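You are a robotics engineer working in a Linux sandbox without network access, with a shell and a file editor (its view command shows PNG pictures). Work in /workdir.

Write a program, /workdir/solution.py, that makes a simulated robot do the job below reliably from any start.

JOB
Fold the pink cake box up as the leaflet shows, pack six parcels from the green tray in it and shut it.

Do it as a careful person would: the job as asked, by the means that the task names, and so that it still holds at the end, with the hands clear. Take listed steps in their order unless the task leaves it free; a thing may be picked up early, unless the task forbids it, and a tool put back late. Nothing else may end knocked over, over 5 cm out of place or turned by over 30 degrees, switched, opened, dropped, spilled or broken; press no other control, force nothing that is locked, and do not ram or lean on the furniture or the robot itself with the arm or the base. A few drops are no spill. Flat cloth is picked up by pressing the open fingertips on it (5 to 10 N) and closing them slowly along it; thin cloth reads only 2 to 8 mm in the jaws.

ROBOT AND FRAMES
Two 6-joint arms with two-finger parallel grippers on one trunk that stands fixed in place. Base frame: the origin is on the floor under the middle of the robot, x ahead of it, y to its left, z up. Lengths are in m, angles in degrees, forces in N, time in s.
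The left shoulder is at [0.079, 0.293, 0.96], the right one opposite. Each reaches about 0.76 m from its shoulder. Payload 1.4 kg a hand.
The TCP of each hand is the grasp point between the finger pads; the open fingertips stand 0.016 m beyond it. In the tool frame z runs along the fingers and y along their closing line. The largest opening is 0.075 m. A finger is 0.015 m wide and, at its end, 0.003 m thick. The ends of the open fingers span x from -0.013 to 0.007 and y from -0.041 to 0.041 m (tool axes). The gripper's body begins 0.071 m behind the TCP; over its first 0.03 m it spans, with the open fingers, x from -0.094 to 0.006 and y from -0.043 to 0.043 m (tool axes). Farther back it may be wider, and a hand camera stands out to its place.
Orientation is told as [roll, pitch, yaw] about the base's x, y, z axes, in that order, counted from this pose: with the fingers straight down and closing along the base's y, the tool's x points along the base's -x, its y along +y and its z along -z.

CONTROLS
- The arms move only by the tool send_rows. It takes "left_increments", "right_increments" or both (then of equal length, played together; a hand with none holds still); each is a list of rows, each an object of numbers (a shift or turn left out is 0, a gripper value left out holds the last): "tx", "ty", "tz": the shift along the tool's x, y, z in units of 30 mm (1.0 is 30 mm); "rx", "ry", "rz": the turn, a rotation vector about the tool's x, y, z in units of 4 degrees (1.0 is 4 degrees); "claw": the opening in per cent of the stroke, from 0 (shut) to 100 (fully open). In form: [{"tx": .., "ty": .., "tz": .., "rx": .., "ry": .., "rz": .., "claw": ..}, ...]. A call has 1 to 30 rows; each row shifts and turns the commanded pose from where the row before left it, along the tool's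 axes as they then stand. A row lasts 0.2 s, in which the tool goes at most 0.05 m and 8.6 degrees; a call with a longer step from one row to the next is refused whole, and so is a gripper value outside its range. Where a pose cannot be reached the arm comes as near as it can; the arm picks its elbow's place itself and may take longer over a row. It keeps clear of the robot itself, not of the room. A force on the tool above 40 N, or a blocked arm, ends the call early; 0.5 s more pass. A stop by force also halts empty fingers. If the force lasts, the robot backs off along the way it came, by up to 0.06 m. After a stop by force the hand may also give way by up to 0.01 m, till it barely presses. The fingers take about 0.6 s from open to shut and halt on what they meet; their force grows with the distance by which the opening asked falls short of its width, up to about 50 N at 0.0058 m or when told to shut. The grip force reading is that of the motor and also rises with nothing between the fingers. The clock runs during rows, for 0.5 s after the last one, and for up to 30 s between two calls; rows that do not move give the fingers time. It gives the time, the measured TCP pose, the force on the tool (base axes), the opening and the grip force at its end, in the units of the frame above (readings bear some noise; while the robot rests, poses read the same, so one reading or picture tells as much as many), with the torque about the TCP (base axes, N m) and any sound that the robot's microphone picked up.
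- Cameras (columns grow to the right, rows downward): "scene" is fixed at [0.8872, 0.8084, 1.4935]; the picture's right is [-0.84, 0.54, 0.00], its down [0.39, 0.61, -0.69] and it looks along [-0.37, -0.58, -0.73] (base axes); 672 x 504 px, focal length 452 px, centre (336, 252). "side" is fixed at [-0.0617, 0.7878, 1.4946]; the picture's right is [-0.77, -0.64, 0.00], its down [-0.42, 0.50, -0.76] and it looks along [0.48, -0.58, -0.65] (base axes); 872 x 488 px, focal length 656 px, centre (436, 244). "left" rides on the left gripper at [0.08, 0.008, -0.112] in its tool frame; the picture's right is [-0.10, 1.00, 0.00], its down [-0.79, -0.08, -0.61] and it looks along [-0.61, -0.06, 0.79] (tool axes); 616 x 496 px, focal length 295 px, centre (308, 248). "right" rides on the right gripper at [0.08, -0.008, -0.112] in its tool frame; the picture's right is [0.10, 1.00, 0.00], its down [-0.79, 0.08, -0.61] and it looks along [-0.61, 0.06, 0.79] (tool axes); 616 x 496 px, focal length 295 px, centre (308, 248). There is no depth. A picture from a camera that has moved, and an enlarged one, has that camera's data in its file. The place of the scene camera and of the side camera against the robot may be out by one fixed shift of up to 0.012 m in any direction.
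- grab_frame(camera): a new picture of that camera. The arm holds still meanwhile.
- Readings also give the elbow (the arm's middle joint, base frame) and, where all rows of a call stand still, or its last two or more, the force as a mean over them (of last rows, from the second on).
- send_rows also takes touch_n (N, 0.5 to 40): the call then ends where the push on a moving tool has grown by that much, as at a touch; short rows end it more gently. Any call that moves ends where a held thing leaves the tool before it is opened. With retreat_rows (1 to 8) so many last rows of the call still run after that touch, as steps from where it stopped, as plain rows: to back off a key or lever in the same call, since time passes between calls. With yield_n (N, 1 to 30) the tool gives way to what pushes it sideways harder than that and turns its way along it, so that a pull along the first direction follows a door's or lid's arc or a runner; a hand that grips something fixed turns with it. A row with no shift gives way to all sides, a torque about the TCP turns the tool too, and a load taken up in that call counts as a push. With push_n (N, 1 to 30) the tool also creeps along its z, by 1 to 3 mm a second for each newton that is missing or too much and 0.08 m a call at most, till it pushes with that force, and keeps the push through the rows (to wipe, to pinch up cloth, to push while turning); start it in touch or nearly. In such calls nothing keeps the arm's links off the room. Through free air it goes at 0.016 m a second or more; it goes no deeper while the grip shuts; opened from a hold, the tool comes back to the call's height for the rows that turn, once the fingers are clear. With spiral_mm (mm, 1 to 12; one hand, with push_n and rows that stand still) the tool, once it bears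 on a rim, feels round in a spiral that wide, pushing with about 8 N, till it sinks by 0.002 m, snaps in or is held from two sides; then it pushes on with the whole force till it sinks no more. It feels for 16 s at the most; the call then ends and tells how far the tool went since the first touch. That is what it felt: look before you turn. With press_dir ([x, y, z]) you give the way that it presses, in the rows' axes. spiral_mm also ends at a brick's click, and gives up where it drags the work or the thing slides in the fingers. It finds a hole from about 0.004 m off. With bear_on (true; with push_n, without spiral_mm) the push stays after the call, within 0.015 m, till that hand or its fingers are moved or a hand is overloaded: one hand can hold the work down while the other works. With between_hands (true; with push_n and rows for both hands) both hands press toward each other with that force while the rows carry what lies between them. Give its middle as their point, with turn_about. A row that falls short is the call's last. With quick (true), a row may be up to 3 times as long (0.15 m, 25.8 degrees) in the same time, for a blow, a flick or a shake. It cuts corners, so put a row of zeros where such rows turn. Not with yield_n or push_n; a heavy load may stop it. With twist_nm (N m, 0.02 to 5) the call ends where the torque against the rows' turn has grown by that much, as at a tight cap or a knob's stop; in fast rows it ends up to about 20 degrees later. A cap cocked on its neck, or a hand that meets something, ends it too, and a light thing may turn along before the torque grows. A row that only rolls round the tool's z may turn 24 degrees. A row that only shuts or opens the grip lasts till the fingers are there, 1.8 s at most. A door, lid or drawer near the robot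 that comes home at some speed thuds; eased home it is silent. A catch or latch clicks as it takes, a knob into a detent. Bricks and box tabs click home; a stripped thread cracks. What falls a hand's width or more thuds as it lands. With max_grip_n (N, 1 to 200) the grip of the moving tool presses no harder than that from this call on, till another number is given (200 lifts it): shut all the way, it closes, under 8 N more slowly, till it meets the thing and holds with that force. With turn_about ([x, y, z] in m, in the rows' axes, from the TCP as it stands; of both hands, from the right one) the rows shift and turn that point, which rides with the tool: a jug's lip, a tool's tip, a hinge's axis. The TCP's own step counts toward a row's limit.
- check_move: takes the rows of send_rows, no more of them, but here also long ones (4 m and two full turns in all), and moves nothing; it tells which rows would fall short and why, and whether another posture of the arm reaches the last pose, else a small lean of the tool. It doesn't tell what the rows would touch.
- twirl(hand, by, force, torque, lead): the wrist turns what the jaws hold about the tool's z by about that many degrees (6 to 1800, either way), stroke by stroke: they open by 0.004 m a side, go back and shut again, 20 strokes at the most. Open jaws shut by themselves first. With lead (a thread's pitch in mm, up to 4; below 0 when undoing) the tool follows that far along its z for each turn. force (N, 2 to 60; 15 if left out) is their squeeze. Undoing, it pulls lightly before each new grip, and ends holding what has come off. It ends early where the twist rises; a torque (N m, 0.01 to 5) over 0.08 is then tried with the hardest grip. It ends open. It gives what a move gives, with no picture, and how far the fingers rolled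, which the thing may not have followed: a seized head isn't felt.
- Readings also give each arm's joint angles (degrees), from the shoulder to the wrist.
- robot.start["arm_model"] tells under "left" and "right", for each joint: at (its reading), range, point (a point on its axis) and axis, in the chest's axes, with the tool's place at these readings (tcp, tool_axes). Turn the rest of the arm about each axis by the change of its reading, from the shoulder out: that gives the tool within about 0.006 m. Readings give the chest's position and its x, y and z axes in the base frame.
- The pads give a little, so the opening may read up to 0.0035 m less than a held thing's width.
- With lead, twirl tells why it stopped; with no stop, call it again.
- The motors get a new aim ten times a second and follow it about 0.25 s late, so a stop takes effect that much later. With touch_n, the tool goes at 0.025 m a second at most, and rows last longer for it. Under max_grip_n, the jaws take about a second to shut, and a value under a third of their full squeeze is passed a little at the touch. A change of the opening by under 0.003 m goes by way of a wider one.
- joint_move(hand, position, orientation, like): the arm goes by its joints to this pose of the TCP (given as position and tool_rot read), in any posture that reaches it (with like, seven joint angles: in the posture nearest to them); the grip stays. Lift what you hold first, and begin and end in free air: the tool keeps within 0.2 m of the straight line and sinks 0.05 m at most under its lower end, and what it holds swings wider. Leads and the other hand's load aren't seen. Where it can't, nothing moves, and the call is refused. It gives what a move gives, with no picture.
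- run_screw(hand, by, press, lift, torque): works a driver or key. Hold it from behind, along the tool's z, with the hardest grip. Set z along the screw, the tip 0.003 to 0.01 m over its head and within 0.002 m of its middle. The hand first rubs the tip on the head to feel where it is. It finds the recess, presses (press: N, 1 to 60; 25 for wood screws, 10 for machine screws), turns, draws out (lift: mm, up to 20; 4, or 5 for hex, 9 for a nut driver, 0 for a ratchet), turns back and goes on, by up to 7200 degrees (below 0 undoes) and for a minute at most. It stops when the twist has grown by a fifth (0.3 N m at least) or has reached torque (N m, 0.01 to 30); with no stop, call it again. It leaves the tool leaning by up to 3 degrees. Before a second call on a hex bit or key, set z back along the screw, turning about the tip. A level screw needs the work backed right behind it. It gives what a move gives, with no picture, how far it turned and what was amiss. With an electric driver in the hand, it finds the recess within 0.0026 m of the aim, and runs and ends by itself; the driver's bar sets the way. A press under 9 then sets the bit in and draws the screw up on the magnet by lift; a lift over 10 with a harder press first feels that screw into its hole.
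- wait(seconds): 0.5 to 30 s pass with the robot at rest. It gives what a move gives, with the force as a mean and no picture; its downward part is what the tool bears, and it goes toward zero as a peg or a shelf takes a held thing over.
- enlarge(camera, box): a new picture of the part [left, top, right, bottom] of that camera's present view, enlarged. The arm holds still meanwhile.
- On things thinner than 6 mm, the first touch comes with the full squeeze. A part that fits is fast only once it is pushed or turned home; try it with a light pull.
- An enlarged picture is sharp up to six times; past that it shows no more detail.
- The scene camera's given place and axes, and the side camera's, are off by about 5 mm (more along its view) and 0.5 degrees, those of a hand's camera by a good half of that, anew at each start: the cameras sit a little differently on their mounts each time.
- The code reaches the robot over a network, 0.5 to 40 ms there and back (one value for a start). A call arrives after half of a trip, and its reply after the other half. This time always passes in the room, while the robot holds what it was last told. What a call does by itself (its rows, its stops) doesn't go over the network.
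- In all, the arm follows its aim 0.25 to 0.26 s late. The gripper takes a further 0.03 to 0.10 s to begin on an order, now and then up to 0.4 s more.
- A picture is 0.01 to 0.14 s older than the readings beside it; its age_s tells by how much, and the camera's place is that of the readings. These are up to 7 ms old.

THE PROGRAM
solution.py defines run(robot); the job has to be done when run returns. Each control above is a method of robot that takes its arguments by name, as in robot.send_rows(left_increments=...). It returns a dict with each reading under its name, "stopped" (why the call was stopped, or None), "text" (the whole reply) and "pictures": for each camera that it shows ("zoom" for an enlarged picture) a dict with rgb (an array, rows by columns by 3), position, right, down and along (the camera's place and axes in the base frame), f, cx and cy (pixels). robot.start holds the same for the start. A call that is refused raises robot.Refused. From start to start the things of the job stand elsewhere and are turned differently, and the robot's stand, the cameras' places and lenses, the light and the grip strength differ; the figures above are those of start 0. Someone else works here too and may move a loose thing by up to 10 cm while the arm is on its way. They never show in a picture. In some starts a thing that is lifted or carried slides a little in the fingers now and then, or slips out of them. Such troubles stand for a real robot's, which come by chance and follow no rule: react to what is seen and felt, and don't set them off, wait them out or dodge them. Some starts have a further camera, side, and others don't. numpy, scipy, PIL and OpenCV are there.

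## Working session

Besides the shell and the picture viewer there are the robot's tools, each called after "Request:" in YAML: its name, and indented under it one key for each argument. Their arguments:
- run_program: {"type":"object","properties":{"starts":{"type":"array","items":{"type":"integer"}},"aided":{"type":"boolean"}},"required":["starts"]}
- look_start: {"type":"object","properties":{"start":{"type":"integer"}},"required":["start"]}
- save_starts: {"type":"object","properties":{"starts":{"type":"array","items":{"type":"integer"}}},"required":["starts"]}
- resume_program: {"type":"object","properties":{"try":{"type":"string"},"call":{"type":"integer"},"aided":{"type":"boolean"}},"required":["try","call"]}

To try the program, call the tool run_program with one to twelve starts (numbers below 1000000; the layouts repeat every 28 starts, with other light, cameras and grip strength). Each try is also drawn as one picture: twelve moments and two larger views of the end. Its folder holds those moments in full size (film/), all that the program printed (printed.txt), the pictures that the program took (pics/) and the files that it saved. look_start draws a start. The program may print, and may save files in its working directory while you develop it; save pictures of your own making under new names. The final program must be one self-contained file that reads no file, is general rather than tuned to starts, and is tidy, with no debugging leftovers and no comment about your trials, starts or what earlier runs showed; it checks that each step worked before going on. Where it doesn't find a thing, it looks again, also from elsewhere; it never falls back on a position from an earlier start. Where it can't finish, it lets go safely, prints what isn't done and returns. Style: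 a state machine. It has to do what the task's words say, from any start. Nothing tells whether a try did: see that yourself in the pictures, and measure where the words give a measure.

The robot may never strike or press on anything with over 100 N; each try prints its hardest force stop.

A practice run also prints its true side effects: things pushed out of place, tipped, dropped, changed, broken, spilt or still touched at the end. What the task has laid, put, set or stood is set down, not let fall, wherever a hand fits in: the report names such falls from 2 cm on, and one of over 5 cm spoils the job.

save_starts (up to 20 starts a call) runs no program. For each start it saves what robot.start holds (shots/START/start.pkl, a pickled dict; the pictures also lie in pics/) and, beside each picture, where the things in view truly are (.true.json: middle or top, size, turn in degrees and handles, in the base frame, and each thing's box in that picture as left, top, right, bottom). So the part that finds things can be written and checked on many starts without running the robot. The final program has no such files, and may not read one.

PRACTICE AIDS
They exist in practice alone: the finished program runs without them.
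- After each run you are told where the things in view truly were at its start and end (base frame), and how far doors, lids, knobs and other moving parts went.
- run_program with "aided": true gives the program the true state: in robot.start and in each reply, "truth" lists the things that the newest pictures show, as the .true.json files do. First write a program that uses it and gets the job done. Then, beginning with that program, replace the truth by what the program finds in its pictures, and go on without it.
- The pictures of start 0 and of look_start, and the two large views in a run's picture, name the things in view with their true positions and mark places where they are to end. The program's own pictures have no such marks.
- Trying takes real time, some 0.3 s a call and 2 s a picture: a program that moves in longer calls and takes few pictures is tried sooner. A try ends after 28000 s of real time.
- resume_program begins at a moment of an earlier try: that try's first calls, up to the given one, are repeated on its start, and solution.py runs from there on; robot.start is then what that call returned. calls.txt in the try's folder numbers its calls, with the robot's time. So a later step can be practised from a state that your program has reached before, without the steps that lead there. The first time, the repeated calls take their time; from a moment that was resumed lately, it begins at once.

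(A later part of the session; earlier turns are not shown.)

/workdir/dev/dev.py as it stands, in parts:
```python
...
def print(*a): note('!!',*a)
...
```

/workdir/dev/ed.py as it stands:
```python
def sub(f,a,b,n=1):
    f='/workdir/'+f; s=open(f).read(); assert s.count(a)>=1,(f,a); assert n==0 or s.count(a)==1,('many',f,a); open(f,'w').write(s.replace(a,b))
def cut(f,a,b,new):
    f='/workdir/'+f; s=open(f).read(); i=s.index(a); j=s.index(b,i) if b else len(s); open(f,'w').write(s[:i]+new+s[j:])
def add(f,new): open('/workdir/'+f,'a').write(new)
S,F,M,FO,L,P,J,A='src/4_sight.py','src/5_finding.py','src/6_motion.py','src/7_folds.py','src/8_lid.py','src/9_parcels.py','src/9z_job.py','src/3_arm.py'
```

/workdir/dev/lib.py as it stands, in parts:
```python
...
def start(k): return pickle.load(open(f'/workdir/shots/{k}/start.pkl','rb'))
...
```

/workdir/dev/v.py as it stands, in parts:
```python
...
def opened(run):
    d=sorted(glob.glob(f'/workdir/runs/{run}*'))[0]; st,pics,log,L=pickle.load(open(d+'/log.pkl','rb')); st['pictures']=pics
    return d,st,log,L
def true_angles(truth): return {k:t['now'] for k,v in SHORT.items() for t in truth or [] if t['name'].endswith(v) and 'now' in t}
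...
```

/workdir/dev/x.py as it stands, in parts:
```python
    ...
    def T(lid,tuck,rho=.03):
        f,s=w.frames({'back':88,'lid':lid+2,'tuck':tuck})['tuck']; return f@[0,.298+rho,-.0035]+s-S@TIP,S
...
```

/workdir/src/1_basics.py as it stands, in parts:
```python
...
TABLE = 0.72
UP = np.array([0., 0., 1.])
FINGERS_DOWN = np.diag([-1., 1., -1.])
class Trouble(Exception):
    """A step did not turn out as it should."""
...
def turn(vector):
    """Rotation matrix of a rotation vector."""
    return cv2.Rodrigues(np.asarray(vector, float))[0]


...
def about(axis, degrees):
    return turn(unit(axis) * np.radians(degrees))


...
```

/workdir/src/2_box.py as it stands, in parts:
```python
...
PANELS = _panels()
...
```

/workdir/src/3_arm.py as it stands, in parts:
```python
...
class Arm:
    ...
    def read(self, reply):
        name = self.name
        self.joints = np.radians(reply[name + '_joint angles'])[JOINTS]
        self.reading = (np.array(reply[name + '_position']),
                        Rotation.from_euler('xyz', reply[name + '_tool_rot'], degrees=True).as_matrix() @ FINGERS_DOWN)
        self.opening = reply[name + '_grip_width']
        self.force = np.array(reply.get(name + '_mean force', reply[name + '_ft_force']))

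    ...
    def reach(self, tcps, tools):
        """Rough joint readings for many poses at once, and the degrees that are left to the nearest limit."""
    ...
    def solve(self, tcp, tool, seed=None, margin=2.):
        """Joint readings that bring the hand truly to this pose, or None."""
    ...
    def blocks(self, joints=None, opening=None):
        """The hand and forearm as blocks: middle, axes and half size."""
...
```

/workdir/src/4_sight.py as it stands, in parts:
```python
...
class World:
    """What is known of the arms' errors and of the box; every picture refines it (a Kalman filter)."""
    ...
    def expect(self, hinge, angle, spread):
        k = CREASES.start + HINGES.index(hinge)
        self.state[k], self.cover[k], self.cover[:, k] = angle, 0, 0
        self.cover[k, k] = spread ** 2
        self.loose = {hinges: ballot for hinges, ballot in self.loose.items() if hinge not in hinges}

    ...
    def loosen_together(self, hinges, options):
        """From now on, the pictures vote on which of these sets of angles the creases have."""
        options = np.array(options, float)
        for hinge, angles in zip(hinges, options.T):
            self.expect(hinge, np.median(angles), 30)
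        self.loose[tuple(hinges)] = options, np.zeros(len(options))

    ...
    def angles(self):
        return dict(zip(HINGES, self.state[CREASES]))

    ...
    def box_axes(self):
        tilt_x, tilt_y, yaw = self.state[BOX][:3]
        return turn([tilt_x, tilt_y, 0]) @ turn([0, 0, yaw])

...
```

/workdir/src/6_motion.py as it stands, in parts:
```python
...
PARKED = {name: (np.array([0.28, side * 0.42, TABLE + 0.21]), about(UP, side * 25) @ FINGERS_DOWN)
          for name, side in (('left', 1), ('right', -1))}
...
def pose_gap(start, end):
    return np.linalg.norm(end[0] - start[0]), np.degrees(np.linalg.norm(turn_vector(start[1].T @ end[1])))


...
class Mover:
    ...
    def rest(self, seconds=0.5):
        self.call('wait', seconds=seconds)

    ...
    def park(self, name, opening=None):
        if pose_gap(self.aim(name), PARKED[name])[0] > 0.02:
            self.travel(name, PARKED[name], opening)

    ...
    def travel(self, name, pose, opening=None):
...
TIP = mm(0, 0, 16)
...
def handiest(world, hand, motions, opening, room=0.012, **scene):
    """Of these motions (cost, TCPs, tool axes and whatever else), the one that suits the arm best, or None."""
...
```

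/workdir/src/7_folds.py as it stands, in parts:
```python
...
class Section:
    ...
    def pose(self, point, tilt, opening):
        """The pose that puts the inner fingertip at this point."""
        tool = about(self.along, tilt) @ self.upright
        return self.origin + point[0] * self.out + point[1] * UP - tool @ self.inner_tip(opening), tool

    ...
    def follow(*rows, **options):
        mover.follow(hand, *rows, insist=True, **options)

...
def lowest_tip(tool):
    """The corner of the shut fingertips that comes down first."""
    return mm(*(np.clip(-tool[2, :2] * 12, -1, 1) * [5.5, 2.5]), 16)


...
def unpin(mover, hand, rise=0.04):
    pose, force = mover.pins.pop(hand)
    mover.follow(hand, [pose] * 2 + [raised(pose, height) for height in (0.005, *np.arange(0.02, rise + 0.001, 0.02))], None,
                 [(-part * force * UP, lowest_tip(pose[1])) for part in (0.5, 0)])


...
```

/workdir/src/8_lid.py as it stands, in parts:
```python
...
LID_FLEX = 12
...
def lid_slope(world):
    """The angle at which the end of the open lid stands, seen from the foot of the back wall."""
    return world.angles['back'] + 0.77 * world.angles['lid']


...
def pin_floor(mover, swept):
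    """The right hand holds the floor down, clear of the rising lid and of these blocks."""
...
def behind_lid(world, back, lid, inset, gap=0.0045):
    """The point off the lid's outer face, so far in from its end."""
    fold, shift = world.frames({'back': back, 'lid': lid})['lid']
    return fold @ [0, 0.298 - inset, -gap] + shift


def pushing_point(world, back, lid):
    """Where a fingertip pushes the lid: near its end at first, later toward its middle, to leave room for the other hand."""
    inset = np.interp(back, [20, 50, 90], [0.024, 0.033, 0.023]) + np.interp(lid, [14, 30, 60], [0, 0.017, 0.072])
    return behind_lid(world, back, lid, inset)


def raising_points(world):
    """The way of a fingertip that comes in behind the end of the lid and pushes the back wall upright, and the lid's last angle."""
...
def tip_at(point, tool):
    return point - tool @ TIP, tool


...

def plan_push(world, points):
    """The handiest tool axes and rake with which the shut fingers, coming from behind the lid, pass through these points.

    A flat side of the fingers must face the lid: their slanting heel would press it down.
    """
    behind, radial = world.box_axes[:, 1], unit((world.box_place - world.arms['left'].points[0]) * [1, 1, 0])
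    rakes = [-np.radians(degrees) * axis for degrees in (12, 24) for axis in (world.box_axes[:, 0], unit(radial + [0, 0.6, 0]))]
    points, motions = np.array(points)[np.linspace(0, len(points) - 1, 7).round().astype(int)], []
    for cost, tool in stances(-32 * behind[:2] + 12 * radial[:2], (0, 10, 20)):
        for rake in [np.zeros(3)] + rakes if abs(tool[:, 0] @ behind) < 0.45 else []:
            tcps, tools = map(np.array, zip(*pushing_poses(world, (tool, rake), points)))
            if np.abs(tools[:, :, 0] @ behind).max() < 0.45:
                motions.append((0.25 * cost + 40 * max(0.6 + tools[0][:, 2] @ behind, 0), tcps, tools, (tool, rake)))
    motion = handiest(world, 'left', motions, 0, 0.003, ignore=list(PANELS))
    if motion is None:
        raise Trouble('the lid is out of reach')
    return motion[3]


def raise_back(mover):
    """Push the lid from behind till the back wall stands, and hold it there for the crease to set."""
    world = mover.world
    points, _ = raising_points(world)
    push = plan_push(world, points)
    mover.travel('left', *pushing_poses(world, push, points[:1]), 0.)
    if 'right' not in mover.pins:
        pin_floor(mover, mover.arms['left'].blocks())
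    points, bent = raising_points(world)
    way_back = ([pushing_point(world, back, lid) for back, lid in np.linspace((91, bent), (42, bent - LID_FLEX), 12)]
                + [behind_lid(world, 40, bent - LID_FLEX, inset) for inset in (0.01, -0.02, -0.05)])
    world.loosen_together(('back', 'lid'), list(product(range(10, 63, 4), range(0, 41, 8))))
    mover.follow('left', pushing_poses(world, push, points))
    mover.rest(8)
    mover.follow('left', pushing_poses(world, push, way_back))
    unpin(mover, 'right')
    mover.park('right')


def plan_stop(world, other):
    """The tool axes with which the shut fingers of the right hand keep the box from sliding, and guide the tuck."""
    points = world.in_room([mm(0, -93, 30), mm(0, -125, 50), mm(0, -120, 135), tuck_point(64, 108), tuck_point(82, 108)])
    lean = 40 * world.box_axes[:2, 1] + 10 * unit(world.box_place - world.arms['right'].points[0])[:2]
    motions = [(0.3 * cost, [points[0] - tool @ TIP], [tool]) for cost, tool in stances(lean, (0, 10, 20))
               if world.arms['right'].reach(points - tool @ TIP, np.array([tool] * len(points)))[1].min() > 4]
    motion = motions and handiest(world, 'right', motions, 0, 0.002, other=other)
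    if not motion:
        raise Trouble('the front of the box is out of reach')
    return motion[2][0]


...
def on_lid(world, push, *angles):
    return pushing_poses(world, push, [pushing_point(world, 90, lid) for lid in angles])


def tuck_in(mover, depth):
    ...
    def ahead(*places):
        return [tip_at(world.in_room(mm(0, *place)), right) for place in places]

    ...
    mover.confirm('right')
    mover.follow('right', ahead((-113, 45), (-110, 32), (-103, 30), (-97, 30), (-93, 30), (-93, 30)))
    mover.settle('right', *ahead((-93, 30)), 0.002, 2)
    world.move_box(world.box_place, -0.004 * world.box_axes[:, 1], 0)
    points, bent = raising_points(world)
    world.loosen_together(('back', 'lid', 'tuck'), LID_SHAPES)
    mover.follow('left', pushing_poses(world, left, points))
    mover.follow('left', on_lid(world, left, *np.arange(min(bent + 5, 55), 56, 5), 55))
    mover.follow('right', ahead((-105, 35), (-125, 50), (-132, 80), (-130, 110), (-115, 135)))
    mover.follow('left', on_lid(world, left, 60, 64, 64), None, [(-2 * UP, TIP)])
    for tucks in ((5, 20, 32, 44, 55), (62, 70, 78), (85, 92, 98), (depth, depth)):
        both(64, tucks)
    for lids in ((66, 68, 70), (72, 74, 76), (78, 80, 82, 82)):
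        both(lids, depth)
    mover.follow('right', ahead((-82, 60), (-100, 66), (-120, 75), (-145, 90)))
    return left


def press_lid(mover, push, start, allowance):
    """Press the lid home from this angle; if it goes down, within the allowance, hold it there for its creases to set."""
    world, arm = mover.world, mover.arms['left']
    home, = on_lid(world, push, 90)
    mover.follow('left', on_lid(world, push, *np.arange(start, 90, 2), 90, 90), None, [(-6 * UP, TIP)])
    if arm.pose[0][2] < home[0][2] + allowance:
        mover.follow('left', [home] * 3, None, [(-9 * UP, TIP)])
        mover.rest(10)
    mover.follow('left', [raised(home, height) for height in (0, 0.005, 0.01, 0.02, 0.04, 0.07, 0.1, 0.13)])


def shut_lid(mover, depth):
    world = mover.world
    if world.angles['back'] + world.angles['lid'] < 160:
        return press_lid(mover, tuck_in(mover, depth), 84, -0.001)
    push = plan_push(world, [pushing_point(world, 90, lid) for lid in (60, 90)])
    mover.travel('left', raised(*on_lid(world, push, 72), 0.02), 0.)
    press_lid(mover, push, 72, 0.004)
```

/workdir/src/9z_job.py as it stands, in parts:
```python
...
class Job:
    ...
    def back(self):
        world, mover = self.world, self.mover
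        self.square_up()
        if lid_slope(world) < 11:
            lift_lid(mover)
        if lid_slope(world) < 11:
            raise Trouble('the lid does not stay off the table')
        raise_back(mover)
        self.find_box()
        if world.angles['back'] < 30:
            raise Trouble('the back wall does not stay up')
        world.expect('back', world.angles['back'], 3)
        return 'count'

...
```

```bash
cd /workdir && cat > /tmp/t2.py <<'EOF'
import os; os.environ['OMP_NUM_THREADS']=os.environ['OPENBLAS_NUM_THREADS']='1'
exec(open('/workdir/dev/lib.py').read())
w=World(start(0)); arm=w.arms['left']
print(np.degrees(arm.limits).round())
for lie in [(.4,.22,-8),(.44,.24,-13),(.453,.241,-14.4),(.453,.21,-14),(.453,.19,-8),(.453,.21,-3),(.44,.2,-5),(.44,.2,5)]:
  w.box_lie=lie
  for back,lid in((14,2),(22,4)):
    w.expect('back',back,1); w.expect('lid',lid,1)
    pts,bent=raising_points(w); pts=np.array(pts)
    out=[]
    for ly in(10,20,30,40):
      best=(-99,)
      for lx in range(-10,61,10):
        for hd in range(-180,180,10):
          tool=turn(np.radians([*(w.box_axes[:2,:2]@[-ly,-lx]),0]))@about(UP,hd)@FINGERS_DOWN
          xy=tool[:,0]@w.box_axes[:,1]
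          if abs(xy)>.45: continue
          j,s=arm.reach(pts[:5]-tool@TIP,np.array([tool]*5)); 
          if s.min()>best[0]: best=(s.min(),lx,hd,xy,np.degrees(j[s.argmin()]).round())
      out.append('ly%d s%.0f lx%d hd%d xy%.1f'%(ly,*best[:4]))
    print(lie,back,' | '.join(out),best[4])
EOF
timeout 500 python3 /tmp/t2.py; grep -h "STATE lid_flaps\|STATE back" runs/073_start*/log.txt | head -30
```

```text
[[-148.  173.]
 [ -88.  118.]
 [   2.  175.]
 [ -88.   88.]
 [   2.  178.]
 [-118.  118.]]
(0.4, 0.22, -8) 14 ly10 s53 lx30 hd-20 xy0.2 | ly20 s44 lx40 hd-30 xy0.2 | ly30 s32 lx40 hd-30 xy0.2 | ly40 s21 lx50 hd160 xy0.1 [-52.  67.  91.  40.  27.  97.]
(0.4, 0.22, -8) 22 ly10 s51 lx40 hd-10 xy-0.0 | ly20 s44 lx40 hd-30 xy0.2 | ly30 s31 lx40 hd-40 xy0.3 | ly40 s20 lx50 hd150 xy-0.0 [-56.  65.  71.  68.  29.  80.]
(0.44, 0.24, -13) 14 ly10 s51 lx40 hd-30 xy0.2 | ly20 s36 lx40 hd-40 xy0.3 | ly30 s25 lx50 hd-40 xy0.2 | ly40 s4 lx60 hd170 xy0.4 [-47.  76.  73.  43.  18. 114.]
(0.44, 0.24, -13) 22 ly10 s50 lx40 hd-30 xy0.2 | ly20 s36 lx50 hd-40 xy0.3 | ly30 s26 lx50 hd-40 xy0.2 | ly40 s11 lx60 hd160 xy0.2 [-51.  81.  44.  77.  19.  94.]
(0.453, 0.241, -14.4) 14 ly10 s46 lx40 hd-40 xy0.4 | ly20 s36 lx50 hd-40 xy0.3 | ly30 s21 lx60 hd-50 xy0.3 | ly40 s-8 lx40 hd-10 xy-0.3 [-43.  88.  14.  96.  35. -62.]
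(0.453, 0.241, -14.4) 22 ly10 s48 lx40 hd-40 xy0.4 | ly20 s36 lx50 hd-40 xy0.3 | ly30 s23 lx50 hd-50 xy0.3 | ly40 s3 lx60 hd-60 xy0.3 [ -46.   79.   28.   85.   18. -114.]
(0.453, 0.21, -14) 14 ly10 s52 lx40 hd-30 xy0.2 | ly20 s40 lx40 hd-40 xy0.3 | ly30 s30 lx50 hd-50 xy0.3 | ly40 s16 lx60 hd-50 xy0.2 [-42.  71.  67.  41.  18. -91.]
(0.453, 0.21, -14) 22 ly10 s52 lx40 hd-30 xy0.2 | ly20 s38 lx40 hd-40 xy0.3 | ly30 s30 lx50 hd-50 xy0.3 | ly40 s16 lx60 hd-50 xy0.2 [-42.  64.  71.  42.  18. -90.]
(0.453, 0.19, -8) 14 ly10 s54 lx30 hd-30 xy0.3 | ly20 s46 lx40 hd-40 xy0.4 | ly30 s38 lx40 hd-40 xy0.3 | ly40 s24 lx50 hd0 xy-0.4 [-44.  75.  56.  51.  26. -45.]
(0.453, 0.19, -8) 22 ly10 s55 lx40 hd-30 xy0.3 | ly20 s46 lx40 hd-40 xy0.4 | ly30 s38 lx40 hd-40 xy0.3 | ly40 s24 lx50 hd-50 xy0.3 [-43.  52.  74.  53.  26. -93.]
(0.453, 0.21, -3) 14 ly10 s57 lx30 hd-20 xy0.2 | ly20 s46 lx40 hd-30 xy0.3 | ly30 s38 lx40 hd-30 xy0.2 | ly40 s25 lx40 hd-40 xy0.3 [-47.  62.  63.  63.  34. -90.]
(0.453, 0.21, -3) 22 ly10 s55 lx40 hd0 xy-0.1 | ly20 s46 lx40 hd-30 xy0.3 | ly30 s38 lx40 hd-30 xy0.2 | ly40 s25 lx40 hd140 xy-0.3 [-51.  63.  68.  63.  35.  81.]
(0.44, 0.2, -5) 14 ly10 s57 lx30 hd-20 xy0.2 | ly20 s46 lx40 hd-30 xy0.3 | ly30 s38 lx40 hd-30 xy0.2 | ly40 s24 lx50 hd140 xy-0.2 [-48.  66.  94.  23.  26.  91.]
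(0.44, 0.2, -5) 22 ly10 s54 lx40 hd10 xy-0.3 | ly20 s46 lx40 hd-30 xy0.3 | ly30 s38 lx40 hd-40 xy0.4 | ly40 s24 lx50 hd0 xy-0.3 [-47.  63.  71.  49.  26. -48.]
(0.44, 0.2, 5) 14 ly10 s54 lx20 hd-20 xy0.4 | ly20 s54 lx30 hd0 xy-0.0 | ly30 s45 lx30 hd-20 xy0.2 | ly40 s31 lx40 hd140 xy-0.4 [-52.  57. 108.  19.  33.  86.]
(0.44, 0.2, 5) 22 ly10 s50 lx30 hd20 xy-0.3 | ly20 s51 lx30 hd-10 xy0.2 | ly30 s42 lx30 hd-30 xy0.4 | ly40 s31 lx40 hd10 xy-0.3 [-51.  52.  88.  42.  33. -42.]
350 STATE lid_flaps t=611 [396 264  -9] nea=89 far=89 rim=80 inn=99 fro=90 nfe=90 ffe=90 nbe=88
518 STATE lid_flaps t=858 [385 214  -4] nea=91 far=89 rim=81 inn=98 fro=90 nbe=88 fbe=88
674 STATE lid_flaps t=1093 [381 217   0] nea=91 far=89 rim=81 inn=98 fro=90 nbe=88 fbe=88
844 STATE lid_flaps t=1346 [389 233   3] nea=91 far=89 rim=81 inn=98 nfe=90 nbe=88 fbe=88
916 STATE lid_flaps t=1454 [389 236 -10] nea=92 far=89 rim=81 inn=98 fro=90 nbe=88 fbe=88
307 STATE lid_flaps t=516 [392 235  -6] nea=89 far=89 rim=84 inn=96 fro=89 nfe=90 ffe=90 nbe=88
433 STATE back t=715 [398 238  -8] nea=89 nw=92 fw=94 nbe=88 fbe=88 tuc=92
464 STATE back t=786 [401 242 -10] nea=89 far=89 rim=84 inn=96 bac=29 nbe=89 fbe=90 lid=-2
340 STATE lid_flaps t=565 [404 227  -8] nea=89 far=89 rim=80 inn=99 fro=90 nfe=90 ffe=90 nbe=88
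506 STATE back t=824 [403 220  -9] nw=89 fw=92 nbe=88 fbe=89 tuc=53
335 STATE lid_flaps t=574 [406 285  -7] nea=89 far=89 rim=83 inn=96 fro=89 nfe=90 ffe=90 nbe=88
415 STATE lid_flaps t=692 [402 220  -8] nea=90 rim=83 inn=96 fro=90 nfe=90 nbe=88 fbe=88
513 STATE back t=844 [412 225  -9] nea=90 nw=87 fw=92 nbe=88 fbe=88 tuc=64
373 STATE lid_flaps t=632 [404 224  -8] nea=89 far=89 rim=80 inn=99 fro=90 nfe=90 ffe=90 nbe=88
506 STATE back t=845 [398 204  -6] nea=89 nw=88 fw=93 nbe=88 fbe=87 tuc=86
537 STATE back t=918 [402 204  -8] nea=89 rim=80 inn=99 fro=90 bac=9 nfe=90 nbe=89 fbe=88
553 STATE back t=964 [402 205  -8] nea=89 nw=87 fw=93 rim=80 bac=37 nbe=89 lid=13 tuc=86
580 STATE back t=1024 [403 232  -3] nea=90 nw=87 fw=93 bac=41 nbe=89 fbe=88 lid=13 tuc=86
607 STATE back t=1083 [400 235 -13] nw=87 fw=93 rim=80 bac=38 nbe=89 fbe=88 lid=23 tuc=86
340 STATE lid_flaps t=566 [435 238  -9] nea=89 far=90 rim=86 inn=94 fro=89 nfe=90 ffe=90 nbe=89
321 STATE lid_flaps t=540 [418 230  -7] nea=89 far=89 rim=80 inn=99 fro=90 nfe=90 ffe=90 nbe=88
477 STATE back t=789 [399 206 -10] far=89 nw=95 fw=93 nbe=88 fbe=89 tuc=86
508 STATE back t=860 [403 209 -12] nea=90 nw=95 rim=80 inn=99 bac=29 nbe=89 fbe=90 lid=-2
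337 STATE lid_flaps t=581 [395 236  -9] nea=89 far=89 rim=83 inn=96 fro=90 nfe=90 ffe=90 nbe=88
574 STATE lid_flaps t=946 [466 237 -13] nea=89 rim=83 inn=96 fro=90 nfe=90 nbe=88 fbe=88
681 STATE lid_flaps t=1123 [371 230  -5] nea=89 far=89 rim=83 inn=96 fro=89 nbe=88 fbe=88
777 STATE back t=1270 [397 229  -1] far=89 nw=92 fw=90 nbe=88 fbe=88 tuc=77
337 STATE lid_flaps t=590 [392 234  -8] nea=89 far=89 rim=87 inn=92 fro=89 nfe=90 ffe=90 nbe=88
494 STATE lid_flaps t=823 [376 228  -2] nea=89 far=89 rim=87 inn=92 fro=89 nbe=88 fbe=89
657 STATE back t=1079 [400 213  -8] nw=90 fw=88 nbe=88 fbe=88 tuc=42
```

```bash
cd /workdir && cp bak/src_073/8_lid.py src/8_lid.py && cat > /tmp/p2.py <<'EOF'
exec(open('/workdir/dev/ed.py').read())
cut(L,"def plan_push(","def plan_stop(",'''def plan_push(world, points):
    """The handiest tool axes with which the shut fingers, coming from behind the lid, pass through these points.

    They are raked, so that the end of the lid rides up on them, and turn a flat side to it: their heel would press it down.
    """
    points, motions = np.array(points)[np.linspace(0, len(points) - 1, 7).round().astype(int)], []
    for rake, lean, heading in product(range(12, 37, 4), range(10, 45, 5), range(-180, 180, 10)):
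        tool = world.box_axes @ turn(np.radians([-rake, -lean, 0])) @ about(UP, heading) @ FINGERS_DOWN
        if (heel := abs(tool[:, 0] @ world.box_axes[:, 1])) < 0.45:
            motions.append((0.7 * abs(rake - 32) + 0.2 * lean + 10 * heel, points - tool @ TIP, [tool] * len(points)))
    motion = handiest(world, 'left', motions, 0, 0.003, ignore=list(PANELS))
    if motion is None:
        raise Trouble('the lid is out of reach')
    return motion[2][0]


def raise_back(mover):
    """Push the lid from behind till the back wall stands, and hold it there for the crease to set."""
    world = mover.world
    points, _ = raising_points(world)
    tool = plan_push(world, points)
    mover.travel('left', tip_at(points[0], tool), 0.)
    if 'right' not in mover.pins:
        pin_floor(mover, mover.arms['left'].blocks())
    points, bent = raising_points(world)
    way_back = ([pushing_point(world, back, lid) for back, lid in np.linspace((91, bent), (42, bent - LID_FLEX), 12)]
                + [behind_lid(world, 40, bent - LID_FLEX, inset) for inset in (0.01, -0.02, -0.05)])
    world.loosen_together(('back', 'lid'), list(product(range(10, 63, 4), range(0, 41, 8))))
    mover.follow('left', [tip_at(point, tool) for point in points])
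    mover.rest(8)
    mover.follow('left', [tip_at(point, tool) for point in way_back])
    unpin(mover, 'right')
    mover.park('right')


''')
EOF
python3 /tmp/p2.py; cat > /tmp/t1.py <<'EOF'
import os; os.environ['OMP_NUM_THREADS']=os.environ['OPENBLAS_NUM_THREADS']='1'
exec(open('/workdir/dev/lib.py').read())
w=World(start(0))
a=w.arms['right']; a.joints=a.solve(*PARKED['right'])
for lie in [(.4,.22,-8),(.385,.21,-3),(.41,.235,-13),(.42,.24,-4),(.44,.24,-13),(.455,.25,-15),(.465,.255,-20),(.46,.27,-9),(.4,.3,-8)]:
  w.box_lie=lie; w.blocks['beyond']=np.array([max(.61,lie[0]+.2),0,TABLE])+about([0,1,0],27)@[.3,0,0],about([0,1,0],27),np.array([.3,1,.5])
  for back,lid,full in((14,2,0),(22,4,0),(50,4,1),(35,10,1)):
    w.expect('back',back,1); w.expect('lid',lid,1); t=time.time()
    pts,bent=raising_points(w); P=pts+([pushing_point(w,90,l) for l in np.linspace(bent,90,13)] if full else [])
    try: tool=plan_push(w,P)
    except Trouble as e: print(lie,back,e); continue
    wb=[pushing_point(w,b,l) for b,l in np.linspace((91,bent),(42,bent-12),12)]+[behind_lid(w,40,bent-12,i) for i in(.01,-.02,-.05)]
    ps=[tip_at(p,tool) for p in P+([] if full else wb)]; sl=w.arms['left'].reach(*map(np.array,zip(*ps)))[1]
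    f=lambda R:'%3.0f %3.0f x.y %5.2f x.z %.2f'%(*np.degrees(np.arcsin((w.box_axes.T@R)[:2,2])),(w.box_axes.T@R)[1,0],R[2,0])
    print(lie,back,f(tool),'slack %.0f'%sl.min(),'%.1fs'%(time.time()-t))
EOF
timeout 500 python3 /tmp/t1.py
```

```text
(0.4, 0.22, -8) 14  38 -29 x.y -0.03 x.z -0.68 slack 23 0.1s
(0.4, 0.22, -8) 22  38 -29 x.y -0.03 x.z -0.68 slack 23 0.1s
(0.4, 0.22, -8) 50  38 -29 x.y -0.03 x.z -0.68 slack 23 0.1s
(0.4, 0.22, -8) 35  38 -29 x.y -0.03 x.z -0.68 slack 23 0.1s
(0.385, 0.21, -3) 14  28 -30 x.y  0.01 x.z -0.55 slack 20 0.1s
(0.385, 0.21, -3) 22  28 -30 x.y  0.01 x.z -0.55 slack 20 0.1s
(0.385, 0.21, -3) 50  28 -30 x.y  0.01 x.z -0.55 slack 20 0.1s
(0.385, 0.21, -3) 35  28 -30 x.y  0.01 x.z -0.55 slack 20 0.1s
(0.41, 0.235, -13) 14  39 -22 x.y  0.02 x.z -0.68 slack 25 0.1s
(0.41, 0.235, -13) 22  39 -22 x.y  0.02 x.z -0.68 slack 25 0.1s
(0.41, 0.235, -13) 50  38 -26 x.y -0.00 x.z -0.68 slack 20 0.1s
(0.41, 0.235, -13) 35  39 -22 x.y  0.02 x.z -0.68 slack 25 0.1s
(0.42, 0.24, -4) 14  38 -29 x.y -0.03 x.z -0.68 slack 24 0.1s
(0.42, 0.24, -4) 22  38 -29 x.y -0.03 x.z -0.68 slack 24 0.1s
(0.42, 0.24, -4) 50  38 -29 x.y -0.03 x.z -0.68 slack 26 0.1s
(0.42, 0.24, -4) 35  38 -29 x.y -0.03 x.z -0.68 slack 24 0.1s
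(0.44, 0.24, -13) 14  39 -22 x.y  0.18 x.z -0.71 slack 21 0.1s
(0.44, 0.24, -13) 22  39 -22 x.y  0.02 x.z -0.68 slack 20 0.1s
(0.44, 0.24, -13) 50  39 -22 x.y  0.02 x.z -0.68 slack 24 0.1s
(0.44, 0.24, -13) 35  39 -22 x.y  0.02 x.z -0.68 slack 22 0.1s
(0.455, 0.25, -15) 14  39 -15 x.y  0.24 x.z -0.68 slack 23 0.1s
(0.455, 0.25, -15) 22  39 -15 x.y  0.08 x.z -0.67 slack 22 0.1s
(0.455, 0.25, -15) 50  39 -18 x.y  0.05 x.z -0.67 slack 24 0.1s
(0.455, 0.25, -15) 35  39 -18 x.y  0.05 x.z -0.67 slack 21 0.1s
(0.465, 0.255, -20) 14  40 -11 x.y  0.43 x.z -0.65 slack 8 0.1s
(0.465, 0.255, -20) 22  40 -11 x.y  0.43 x.z -0.65 slack 15 0.1s
(0.465, 0.255, -20) 50  40 -11 x.y -0.07 x.z -0.64 slack 24 0.1s
(0.465, 0.255, -20) 35  40 -11 x.y  0.27 x.z -0.66 slack 25 0.1s
(0.46, 0.27, -9) 14  39 -18 x.y  0.21 x.z -0.70 slack 24 0.1s
(0.46, 0.27, -9) 22  39 -18 x.y  0.05 x.z -0.67 slack 23 0.1s
(0.46, 0.27, -9) 50  39 -22 x.y  0.02 x.z -0.68 slack 22 0.1s
(0.46, 0.27, -9) 35  39 -22 x.y  0.18 x.z -0.71 slack 21 0.1s
(0.4, 0.3, -8) 14  39 -18 x.y  0.05 x.z -0.67 slack 24 0.1s
(0.4, 0.3, -8) 22  39 -18 x.y  0.05 x.z -0.67 slack 24 0.1s
(0.4, 0.3, -8) 50  39 -18 x.y  0.05 x.z -0.67 slack 25 0.1s
(0.4, 0.3, -8) 35  39 -18 x.y  0.05 x.z -0.67 slack 24 0.1s
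```

```bash
cd /workdir && cat > /tmp/t3.py <<'EOF'
__name__='x'
exec(open('/workdir/dev/v.py').read())
for dd in sorted(glob.glob('/workdir/runs/07[23]*')):
    d,st,log,L=opened(dd.split('/')[-1]); w=World(st)
    for i,e in enumerate(log):
        fn=[x for x in e['where'] if x[0] not in('call','play','follow','run','line','rest','grip')]
        if e['call']=='send_rows' and fn and fn[0][0] in('press_lid',) and 'press_lid' not in [x[0] for x in log[i-1]['where']]:
            w.state[:]=e['state']; a=w.arms['left']; a.read(e['reply']); p,R=a.pose; Rb=w.box_axes.T@R
            T=true_angles(e['reply'].get('truth'))
            print(d[14:],e['n'],'lean',np.degrees(np.arcsin(Rb[:2,2])).round(),'x',Rb[:,0].round(2),'dz tip %.1f low %.1f'%(1e3*((p+R@TIP)[2]-pushing_point(w,90,90)[2]),1e3*((p+R@lowest_tip(R))[2]-pushing_point(w,90,90)[2])),T.get('back'),T.get('lid'),end=' | ')
            # the push to 55 and 64
            ks=[k for k in range(i-16,i) if log[k]['call']=='send_rows' and 'left_increments' in log[k]['args'] and 'right_increments' not in log[k]['args'] and 'tuck_in' in [x[0] for x in log[k]['where']]][-2:]
            for k,ang in zip(ks,(55,64)):
                w.state[:]=log[k]['state']; a.read(log[k]['reply']); p,R=a.pose
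                print(ang,(1e3*(p+R@TIP-pushing_point(w,90,ang))@w.box_axes).round(),(a.force@w.box_axes).round(),true_angles(log[k]['reply'].get('truth')).get('lid'),end=' ')
            print()
EOF
timeout 500 python3 /tmp/t3.py
```

```text
Traceback (most recent call last):
  File "/tmp/t3.py", line 4, in <module>
    d,st,log,L=opened(dd.split('/')[-1]); w=World(st)
               ~~~~~~^^^^^^^^^^^^^^^^^^^
  File "<string>", line 6, in opened
FileNotFoundError: [Errno 2] No such file or directory: '/workdir/runs/072_start7/log.pkl'
```

```bash
cd /workdir && sed -i "s#for dd in sorted(glob.glob('/workdir/runs/07\[23\]\*')):#for dd in [f[:-8] for f in sorted(glob.glob('/workdir/runs/07[0123]*/log.pkl'))]:#" /tmp/t3.py && timeout 500 python3 /tmp/t3.py
```

```text
073_start31 785 lean [ 21. -16.] x [-0.57  0.69 -0.44] dz tip -2.7 low -5.3 90.4 91.0 | 55 [-0.  1.  1.] [-1.  0.  3.] 50.9 64 [-1.  1. -0.] [-1. -0.  4.] 59.8 
073_start31 805 lean [  9. -33.] x [-0.6  -0.72  0.36] dz tip 3.7 low 0.6 52.9 66.0 | 
073_start32 830 lean [ 21. -16.] x [-0.55  0.71 -0.44] dz tip -3.6 low -6.2 88.2 94.2 | 55 [ 1. -0. -0.] [-0.  1.  4.] 52.1 64 [-0. -1. -2.] [-0.  0.  4.] 61.5 
073_start33 825 lean [ 21. -15.] x [-0.57  0.7  -0.42] dz tip -3.1 low -5.7 88.4 93.1 | 55 [1. 0. 0.] [ 0. -0.  3.] 52.3 64 [1. 0. 0.] [-0. -1.  4.] 60.4 
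073_start38 800 lean [ 20. -16.] x [-0.59  0.68 -0.43] dz tip -3.2 low -5.7 90.1 91.3 | 55 [-1.  2.  1.] [ 0. -0.  3.] 50.5 64 [-2.  2. -1.] [-0. -1.  4.] 59.3 
073_start43 1075 lean [ 22. -16.] x [-0.75  0.47 -0.47] dz tip -1.5 low -4.1 89.6 90.6 | 55 [-1.  2.  2.] [-3.  1.  4.] 49.7 64 [-1.  2.  2.] [0. 1. 3.] 58.8 
073_start49 1285 lean [ 22. -12.] x [-0.57  0.72 -0.4 ] dz tip 2.4 low -0.1 90.7 40.6 | 55 [11.  9.  5.] [-4.  4. 14.] 40.9 64 [17. 15.  6.] [-6.  6. 22.] 41.0 
073_start49 1315 lean [24. -8.] x [-0.43  0.85 -0.32] dz tip 23.5 low 21.1 90.5 34.5 | 55 [10. 13.  6.] [-4.  6. 20.] 41.2 64 [13. 17.  7.] [-5.  7. 24.] 41.6 
073_start49 1345 lean [ 35. -31.] x [-0.79 -0.16 -0.59] dz tip 46.7 low 42.2 90.8 41.3 | 55 [  6. -10.  21.] [-12.  11.  33.] 41.9 64 [16. -7. 22.] [-7.  7. 26.] 41.8 
073_start53 800 lean [ 21. -16.] x [-0.77  0.45 -0.45] dz tip -3.8 low -6.3 88.2 94.1 | 55 [-0. -2. -1.] [-0.  0.  3.] 54.8 64 [-1. -2. -2.] [-1. -0.  4.] 64.0 
```

```bash
cd /workdir && cat > /tmp/p3.py <<'EOF'
exec(open('/workdir/dev/ed.py').read())
sub(L,"def plan_push(world, points):","def plan_push(world, points, wanted_rake=22):")
sub(L,"0.7 * abs(rake - 32) + 0.2 * lean + 10 * heel","0.7 * abs(rake - wanted_rake) + 0.45 * lean + 10 * heel")
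sub(L,"    tool = plan_push(world, points)\n","    tool = plan_push(world, points, 32)\n")
sub(L,"""    if arm.pose[0][2] < home[0][2] + allowance:
""","""    if (arm.pose[0] + arm.pose[1] @ lowest_tip(tool))[2] < pushing_point(world, 90, 90)[2] + allowance:
""")
sub(L,"84, -0.001)","84, -0.002)")
sub(L,"72, 0.004)","72, 0.001)")
sub(L,"""55, 56, 5), 55))
""" if 0 else """    mover.follow('right', ahead((-105, 35), (-125, 50), (-132, 80), (-130, 110), (-115, 135)))
""","""    if pose_gap(arm.pose, *on_lid(world, left, 55))[0] > 0.01:
        mover.follow('left', on_lid(world, left, *np.linspace(45, bent, 6)) + [tip_at(point, left) for point in points[::-1]])
        raise Trouble('a wing is caught on a side wall')
    mover.follow('right', ahead((-105, 35), (-125, 50), (-132, 80), (-130, 110), (-115, 135)))
""")
sub(J,"""        if world.angles['back'] < 30:
            raise Trouble('the back wall does not stay up')
        world.expect('back', world.angles['back'], 3)
""","""        if lid_slope(world) < 33 or world.angles['back'] < 20:
            raise Trouble('the back wall does not stay up')
        world.expect('back', world.angles['back'], 5)
""")
EOF
python3 /tmp/p3.py; sed -i 's/tool=plan_push(w,P)/tool=plan_push(w,P,22 if full else 32)/' /tmp/t1.py; timeout 500 python3 /tmp/t1.py; grep -n "def see\|study" dev/dev.py | head
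```

```text
(0.4, 0.22, -8) 14  29 -27 x.y  0.03 x.z -0.55 slack 17 0.1s
(0.4, 0.22, -8) 22  38 -29 x.y -0.03 x.z -0.68 slack 23 0.1s
(0.4, 0.22, -8) 50  24 -19 x.y  0.09 x.z -0.47 slack 21 0.1s
(0.4, 0.22, -8) 35  24 -19 x.y  0.09 x.z -0.47 slack 22 0.1s
(0.385, 0.21, -3) 14  19 -27 x.y  0.07 x.z -0.40 slack 14 0.1s
(0.385, 0.21, -3) 22  28 -30 x.y  0.01 x.z -0.55 slack 20 0.1s
(0.385, 0.21, -3) 50  20 -20 x.y -0.06 x.z -0.34 slack 21 0.1s
(0.385, 0.21, -3) 35  20 -20 x.y -0.06 x.z -0.34 slack 23 0.1s
(0.41, 0.235, -13) 14  29 -19 x.y  0.08 x.z -0.54 slack 18 0.1s
(0.41, 0.235, -13) 22  39 -22 x.y  0.02 x.z -0.68 slack 25 0.1s
(0.41, 0.235, -13) 50  34 -19 x.y  0.06 x.z -0.61 slack 25 0.1s
(0.41, 0.235, -13) 35  34 -19 x.y  0.06 x.z -0.61 slack 25 0.1s
(0.42, 0.24, -4) 14  29 -27 x.y  0.03 x.z -0.55 slack 17 0.1s
(0.42, 0.24, -4) 22  38 -29 x.y -0.03 x.z -0.68 slack 24 0.1s
(0.42, 0.24, -4) 50  24 -19 x.y  0.09 x.z -0.47 slack 21 0.1s
(0.42, 0.24, -4) 35  24 -19 x.y  0.09 x.z -0.47 slack 22 0.1s
(0.44, 0.24, -13) 14  39 -22 x.y  0.18 x.z -0.71 slack 21 0.1s
(0.44, 0.24, -13) 22  39 -22 x.y  0.02 x.z -0.68 slack 20 0.1s
(0.44, 0.24, -13) 50  34 -19 x.y  0.06 x.z -0.61 slack 22 0.1s
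(0.44, 0.24, -13) 35  34 -19 x.y  0.06 x.z -0.61 slack 21 0.1s
(0.455, 0.25, -15) 14  39 -15 x.y  0.24 x.z -0.68 slack 23 0.1s
(0.455, 0.25, -15) 22  39 -15 x.y  0.08 x.z -0.67 slack 22 0.1s
(0.455, 0.25, -15) 50  39 -18 x.y  0.05 x.z -0.67 slack 24 0.1s
(0.455, 0.25, -15) 35  39 -18 x.y  0.05 x.z -0.67 slack 21 0.1s
(0.465, 0.255, -20) 14  40 -11 x.y  0.43 x.z -0.65 slack 8 0.1s
(0.465, 0.255, -20) 22  40 -11 x.y  0.43 x.z -0.65 slack 15 0.1s
(0.465, 0.255, -20) 50  40 -11 x.y -0.07 x.z -0.64 slack 24 0.1s
(0.465, 0.255, -20) 35  40 -11 x.y  0.27 x.z -0.66 slack 25 0.1s
(0.46, 0.27, -9) 14  39 -18 x.y  0.21 x.z -0.70 slack 24 0.1s
(0.46, 0.27, -9) 22  39 -18 x.y  0.05 x.z -0.67 slack 23 0.1s
(0.46, 0.27, -9) 50  34 -19 x.y  0.06 x.z -0.61 slack 20 0.1s
(0.46, 0.27, -9) 35  39 -18 x.y  0.05 x.z -0.67 slack 27 0.1s
(0.4, 0.3, -8) 14  30 -15 x.y  0.10 x.z -0.53 slack 18 0.1s
(0.4, 0.3, -8) 22  39 -18 x.y  0.05 x.z -0.67 slack 24 0.1s
(0.4, 0.3, -8) 50  39 -18 x.y  0.05 x.z -0.67 slack 25 0.1s
(0.4, 0.3, -8) 35  39 -18 x.y  0.05 x.z -0.67 slack 24 0.1s
33:_study,_fit=World.study,World.fit_box
35:def study(w,v,*a):
38:    ok=_study(w,v,*a); T=true_angles(spy.truth); B=true_box(spy.truth); LOOKS[-1].update(ok=ok,fit=w.last)
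45:World.study,World.fit_box=study,fit
```

```bash
cd /workdir && cat dev/dev.py; grep -h "find_box" runs/073_start{31,32,33,38,43,53,35,51}/log.txt | cut -c1-170 | tail -60
```

```text
# ======== dev only
import pickle, base64, zlib, sys, time, traceback
np.set_printoptions(suppress=True,linewidth=200,precision=2)
LOG=[]; _print=print; SPY=[]
def note(*a): LOG.append('%d '%(SPY[0].n if SPY else 0)+' '.join(map(str,a)))
def print(*a): note('!!',*a)
SHORT={'near':'left side','far':'right side','near wing':'left lid wing','far wing':'right lid wing','rim':'wall top','inner':'inner wall','front':'front wall','back':'back wall','near front ear':'left front ear','far front ear':'right front ear','near back ear':'left back ear','far back ear':'right back ear','lid':'box lid','tuck':'lid flap'}
def true_angles(truth): return {k:t['now'] for k,v in SHORT.items() for t in truth or [] if t['name'].endswith(v) and 'now' in t}
def true_box(truth): return next(([*t['centre'][:2],t['yaw']] for t in truth or [] if t['name']=='pink cake box'),None)
def ab(k): return ''.join(x[0] for x in k.split()) if ' ' in k else k[:3]
class Spy:
    def __init__(s,robot,n=0): s._r=robot; s.n=n; s.start=robot.start; s.Refused=robot.Refused; s.log=[]; s.truth=None; s.world=None; s.time=0
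    def __getattr__(s,k):
        f=getattr(s._r,k)
        def g(**a):
            where=[]; fr=sys._getframe(1)
            while fr:
                if fr.f_code.co_name=='step': break
                where.append((fr.f_code.co_name,fr.f_lineno)); fr=fr.f_back
            try: r=f(**a)
            except s.Refused as e: note('REFUSED',k,str(e)[:150]); raise
            s.n+=1; s.time=r.get('time',s.time)
            s.log.append(dict(n=s.n,call=k,where=where,args={x:(len(y) if isinstance(y,list) and x.endswith('ments') else y) for x,y in a.items()},reply={x:y for x,y in r.items() if x not in('pictures','text')},state=s.world.state.copy(),aims={h:j.copy() for h,j in s.mover.aims.items()}))
            if r.get('truth'): s.truth=r['truth']
            tag='<'.join(x for x,_ in where if x not in('call','play','follow','run'))[:40]
            if r.get('stopped'): note('STOP',tag,r['stopped'][:70])
            if r.get('heard'): note('heard',r['heard'],tag)
            if 'out of reach' in r['text']: note('OUT OF REACH',tag)
            return r
        return g
LOOKS=[]; CHECKS={}
_study,_fit=World.study,World.fit_box
def fit(w,v,r): w.fits.append(_fit(w,v,r)); w.last=max(w.fits); return w.fits[-1]
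def study(w,v,*a):
    spy=SPY[0]; lie=w.box_lie; w.fits=[]
    LOOKS.append(dict(n=spy.n,cam=v.arm.name if v.arm else 'scene',state=w.state.copy(),cover=w.cover.astype('f4'),loose=dict(w.loose),args=a))
    ok=_study(w,v,*a); T=true_angles(spy.truth); B=true_box(spy.truth); LOOKS[-1].update(ok=ok,fit=w.last)
    fr=sys._getframe(1)
    while fr.f_code.co_name in('glance','look','confirm','begin'): fr=fr.f_back
    note('  see',LOOKS[-1]['cam'][0],fr.f_code.co_name,','.join('%.2f'%f[0] for f in w.fits)+'/%d'%w.last[1],'' if ok else 'BAD','d',((w.box_lie-lie)*[1e3,1e3,1]).round().astype(int),
         *(['e',((w.box_lie-B)*[1e3,1e3,1]).round().astype(int)] if B else []),
         *['%s=%.0f%s'%(ab(k),w.angles[k],'(%.0f)'%T[k] if k in T else '') for k in HINGES if k in sum(w.loose,()) or k in T and abs(T[k]-w.angles[k])>6])
    return ok
World.study,World.fit_box=study,fit
JOB=('state','interrupted','setbacks','working_x','tray','hold','rolled','waiting','packed')
def plain(r): return {k:v for k,v in r.items() if k not in('pictures','truth')}
def checkpoint(job):
    m,w=job.mover,job.world; st=plain(m.robot.start); st['pictures']={c:{k:(v if k!='rgb' else v.shape) for k,v in p.items()} for c,p in m.robot.start['pictures'].items()}
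    j={k:v for k,v in vars(job).items() if k not in('world','mover')}; j['hold']=job.hold and tuple(job.hold); j['waiting']=[tuple(p) for p in job.waiting]
    CHECKS[m.robot.n]=pickle.dumps(dict(n=m.robot.n,start=st,state=w.state,cover=w.cover,blocks=w.blocks,loose=w.loose,aims=m.aims,trims=m.trims,pins=m.pins,clicks=m.clicks,cmd={h:a.command for h,a in w.arms.items()},reply=plain(m.reply),job=j))
def restore(robot,d):
    spy=Spy(robot,d['n']); spy.start=d['start']
    for p in spy.start['pictures'].values(): p['rgb']=np.zeros(p['rgb'],'u1')
    job=Job(spy); w,m=job.world,job.mover; vars(job).update(d['job']); job.hold=job.hold and Hold(*job.hold); job.waiting=[Parcel(*p) for p in job.waiting]
    w.state[:]=d['state']; w.cover,w.blocks=d['cover'],d['blocks']; w.loose={h:b for h,b in d['loose'].items() if not isinstance(h,str)}; m.aims,m.trims,m.reply,m.pins=d['aims'],d['trims'],d['reply'],d['pins']; m.clicks=d.get('clicks',0)
    for h,a in w.arms.items(): a.read(d['reply']); a.command=d['cmd'][h]
    return job
def dump(spy):
    pickle.dump(CHECKS,open('checks.pkl','wb')); pickle.dump((plain(spy.start),{c:{k:v for k,v in p.items() if k!='rgb'} for c,p in spy.start['pictures'].items()},spy.log,LOOKS),open('log.pkl','wb'))
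    open('log.txt','w').write('\n'.join(LOG)+'\n')
def run(robot):
    job=restore(robot,pickle.loads(zlib.decompress(base64.b64decode(RESUME)))) if RESUME else Job(Spy(robot))
    spy=job.mover.robot; SPY[:]=[spy]; spy.world,spy.mover=job.world,job.mover
    try:
        while job.state not in('done',UNTIL) and sum(job.setbacks.values())<MOST_SETBACKS:
            checkpoint(job); note('STATE',job.state,'t=%.0f'%spy.time,(job.world.box_lie*[1e3,1e3,1]).round().astype(int),' '.join('%s=%.0f'%(ab(k),v) for k,v in true_angles(spy.truth).items() if abs(v)>2))
            job.step()
    except Exception: note('CRASH','\n'.join(l[:150] for l in traceback.format_exc().split('\n')[-9:] if '^^' not in l))
    finally: note('END',job.state,'t=%.0f'%spy.time); dump(spy); _print(LOG[-1][:100],dict(job.setbacks))
461   see l find_box 0.81,0.75,0.75/215  d [ 2 -1 -2] e [-14   0   0] bac=30(29) lid=-3(-2)
464   see l find_box 0.80,0.80,0.80/216  d [0 0 0] e [-15   0   0] bac=26(29) lid=2(-2)
488   see l find_box 0.36,0.82,0.82/324  d [ 3 -2 -3] e [-13  -1   0] bac=34(34) lid=0(-1)
596   see l find_box 0.84,0.84,0.84/196  d [-1  2  0] e [-15  -1   0]
627   see l find_box 0.84/184  d [0 0 0] e [-14   0   0]
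792   see l find_box 0.31,0.55,0.19/165  d [-17   2  -3] e [-22   1   0] bac=69 lid=59(60) tuc=49(101) nbe=90(98)
795   see l find_box 0.40,0.05,0.16/135 BAD d [0 0 0] e [5 0 1] bac=69(52) lid=59(57) tuc=49(93)
798   see l find_box 0.29,0.34,0.31/238 BAD d [0 0 0] e [5 0 1] bac=69 lid=59(58) tuc=49(92)
803   see l find_box 0.56,0.61,0.36/185  d [-6  7  1] e [-12  -4   0] bac=89(57) lid=95(60) tuc=86(92)
812   see l find_box 0.07,0.13,0.32/91 BAD d [0 0 0] e [-12  89  -7] bac=62(53) lid=38(62) tuc=50(92)
815   see l find_box 0.10,0.25,0.29/108 BAD d [0 0 0] e [-12  89  -7] bac=62(53) lid=38(58) tuc=50(92)
821   see l find_box 0.12,0.33,0.38/120 BAD d [0 0 0] e [-14  -9 -83] bac=62(54) lid=38(58) tuc=50(92)
825   see l find_box 0.16,0.48,0.45/173  d [-5 17 -7] e [-19   7 -90] bac=88(54) lid=88(58) tuc=86(92)
534   see l find_box 0.89/311  d [ 2 -1 -1] e [ 5 -5 -1] bac=40(42) lid=1(0)
591   see l find_box 0.91/264  d [0 1 0] e [ 5 -5 -1]
669   see l find_box 0.91/253  d [ 0 -1  1] e [ 5 -6 -1]
837   see l find_box 0.83,0.83,0.69/149  d [ 2 -1 -3] e [ 2 -4 -1] bac=88 lid=91(95) tuc=86(85)
415   see l find_box 0.70,0.70,0.70/288  d [-1 -3  0] e [-9 -3  0] nw=88
541   see l find_box 0.79,0.86/199  d [ 1 -1 -1] e [-7  0  0] bac=40(41) lid=6(4)
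681   see l find_box 0.84,0.83,0.83/180  d [-2 -1  0] e [-9  0  0]
832   see l find_box 0.77,0.72,0.41/184  d [ 3 -1 -3] e [-12  -1   1] bac=88 lid=89(94) tuc=86(86)
505   see l find_box 0.85/379  d [ 2  0 -1] e [ 4 -6 -1] bac=29(29) lid=-2(-2)
508   see l find_box 0.86/369  d [0 0 0] e [ 4 -6 -1] bac=29(29) lid=-2(-2)
521   see l find_box 0.85/360  d [0 0 0] e [ 4 -6 -1] bac=32(32) lid=-1(-2)
628   see l find_box 0.78,0.79,0.79/316  d [-2 -1  1] e [ 3 -5 -1]
807   see l find_box 0.74,0.77,0.77/155  d [ 4 -2 -2] e [ 2 -5 -1] bac=88 lid=89(90) tuc=86(89)
574   see l find_box 0.92/389  d [ 0 -2  0] e [-1  0  0] fw=1
681   see l find_box 0.36,0.90/265  d [-19  -1   3] e [-2  1  0] fw=16
814 OUT OF REACH travel<peer<find_box<back
818   see l find_box 0.85/361  d [ 1 -2 -1] e [-1  1  0] bac=39(41) lid=4(0) tuc=71(77)
1082   see l find_box 0.76,0.75,0.74/131  d [ 1  0 -2] e [-2  2  0] bac=89 lid=91(92) tuc=86(88)
370   see l find_box 0.91/310  d [1 0 0] e [3 0 0] fro=89 rim=82(70) inn=96(108)
618 OUT OF REACH travel<peer<find_box<back
622   see l find_box 0.62,0.87/351  d [ 3  0 -1] e [4 1 0] bac=42(42) lid=-0(0)
807   see l find_box 0.71,0.70,0.73/180  d [ 2  2 -2] e [2 0 0] bac=87 lid=90(95) tuc=86(85)
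330   see l find_box 0.98/288  d [1 0 0] e [3 0 0] fro=90 rim=82(80) inn=96(100)
534   see l find_box 0.80,0.82,0.82/320  d [ 2 -3 -2] e [4 0 1] bac=14(9) lid=4
537   see l find_box 0.82,0.82,0.82/316  d [0 0 0] e [4 0 0] bac=12(9) lid=7
550   see l find_box 0.83,0.80,0.80/309  d [1 1 0] e [3 0 0] bac=23(37) lid=35(13) tuc=70(86)
553   see l find_box 0.84,0.84,0.84/305  d [0 1 0] e [3 1 0] bac=23(37) lid=35(13) tuc=70(86)
577   see l find_box 0.83,0.83,0.83/304  d [-1  0  0] e [3 0 0] bac=21(41) lid=38(13) tuc=70(86)
580   see l find_box 0.77,0.77,0.77/330  d [0 0 0] e [3 0 0] bac=22(41) lid=37(13) tuc=70(86)
604   see l find_box 0.83,0.84,0.84/188  d [-1  2  0] e [5 0 0] bac=28(38) lid=37(23) tuc=70(86)
607   see l find_box 0.83,0.83,0.83/189  d [0 0 0] e [5 0 0] bac=28(38) lid=37(23) tuc=70(86)
631   see l find_box 0.80,0.83,0.83/276  d [-2  2  0] e [4 1 0] bac=26(38) lid=38(23) tuc=70(85)
569 OUT OF REACH travel<peer<find_box<back
573   see l find_box 0.34,0.90/391  d [ 3 -7 -3] e [0 1 1] bac=7(5) lid=12
576   see l find_box 0.90/394  d [-1  1  0] e [-1  2  1] bac=6(5) lid=13
589   see l find_box 0.78,0.78,0.78/379  d [-1 -2 -1] e [0 2 1] bac=15(5) lid=4
592   see l find_box 0.89/378  d [ 0 -1  0] e [0 1 1] bac=11(5) lid=10
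607   see l find_box 0.92/372  d [1 1 0] e [0 3 1] bac=10(6) lid=13(18)
622   see l find_box 0.91/350  d [-1  1  0] e [-1  1  0] rim=77(84) bac=11(6) lid=13
649   see l find_box 0.76,0.91/370  d [ 4 -3 -1] e [0 1 1] rim=76(84) bac=8(6) lid=24(27)
652   see l find_box 0.93/368  d [-1  0  0] e [-1  1  1] rim=75(84) bac=10(6) lid=22(27)
679   see l find_box 0.80,0.89/179  d [ 1  0 -1] e [0 2 1] rim=74(84) bac=9(6) lid=25
```

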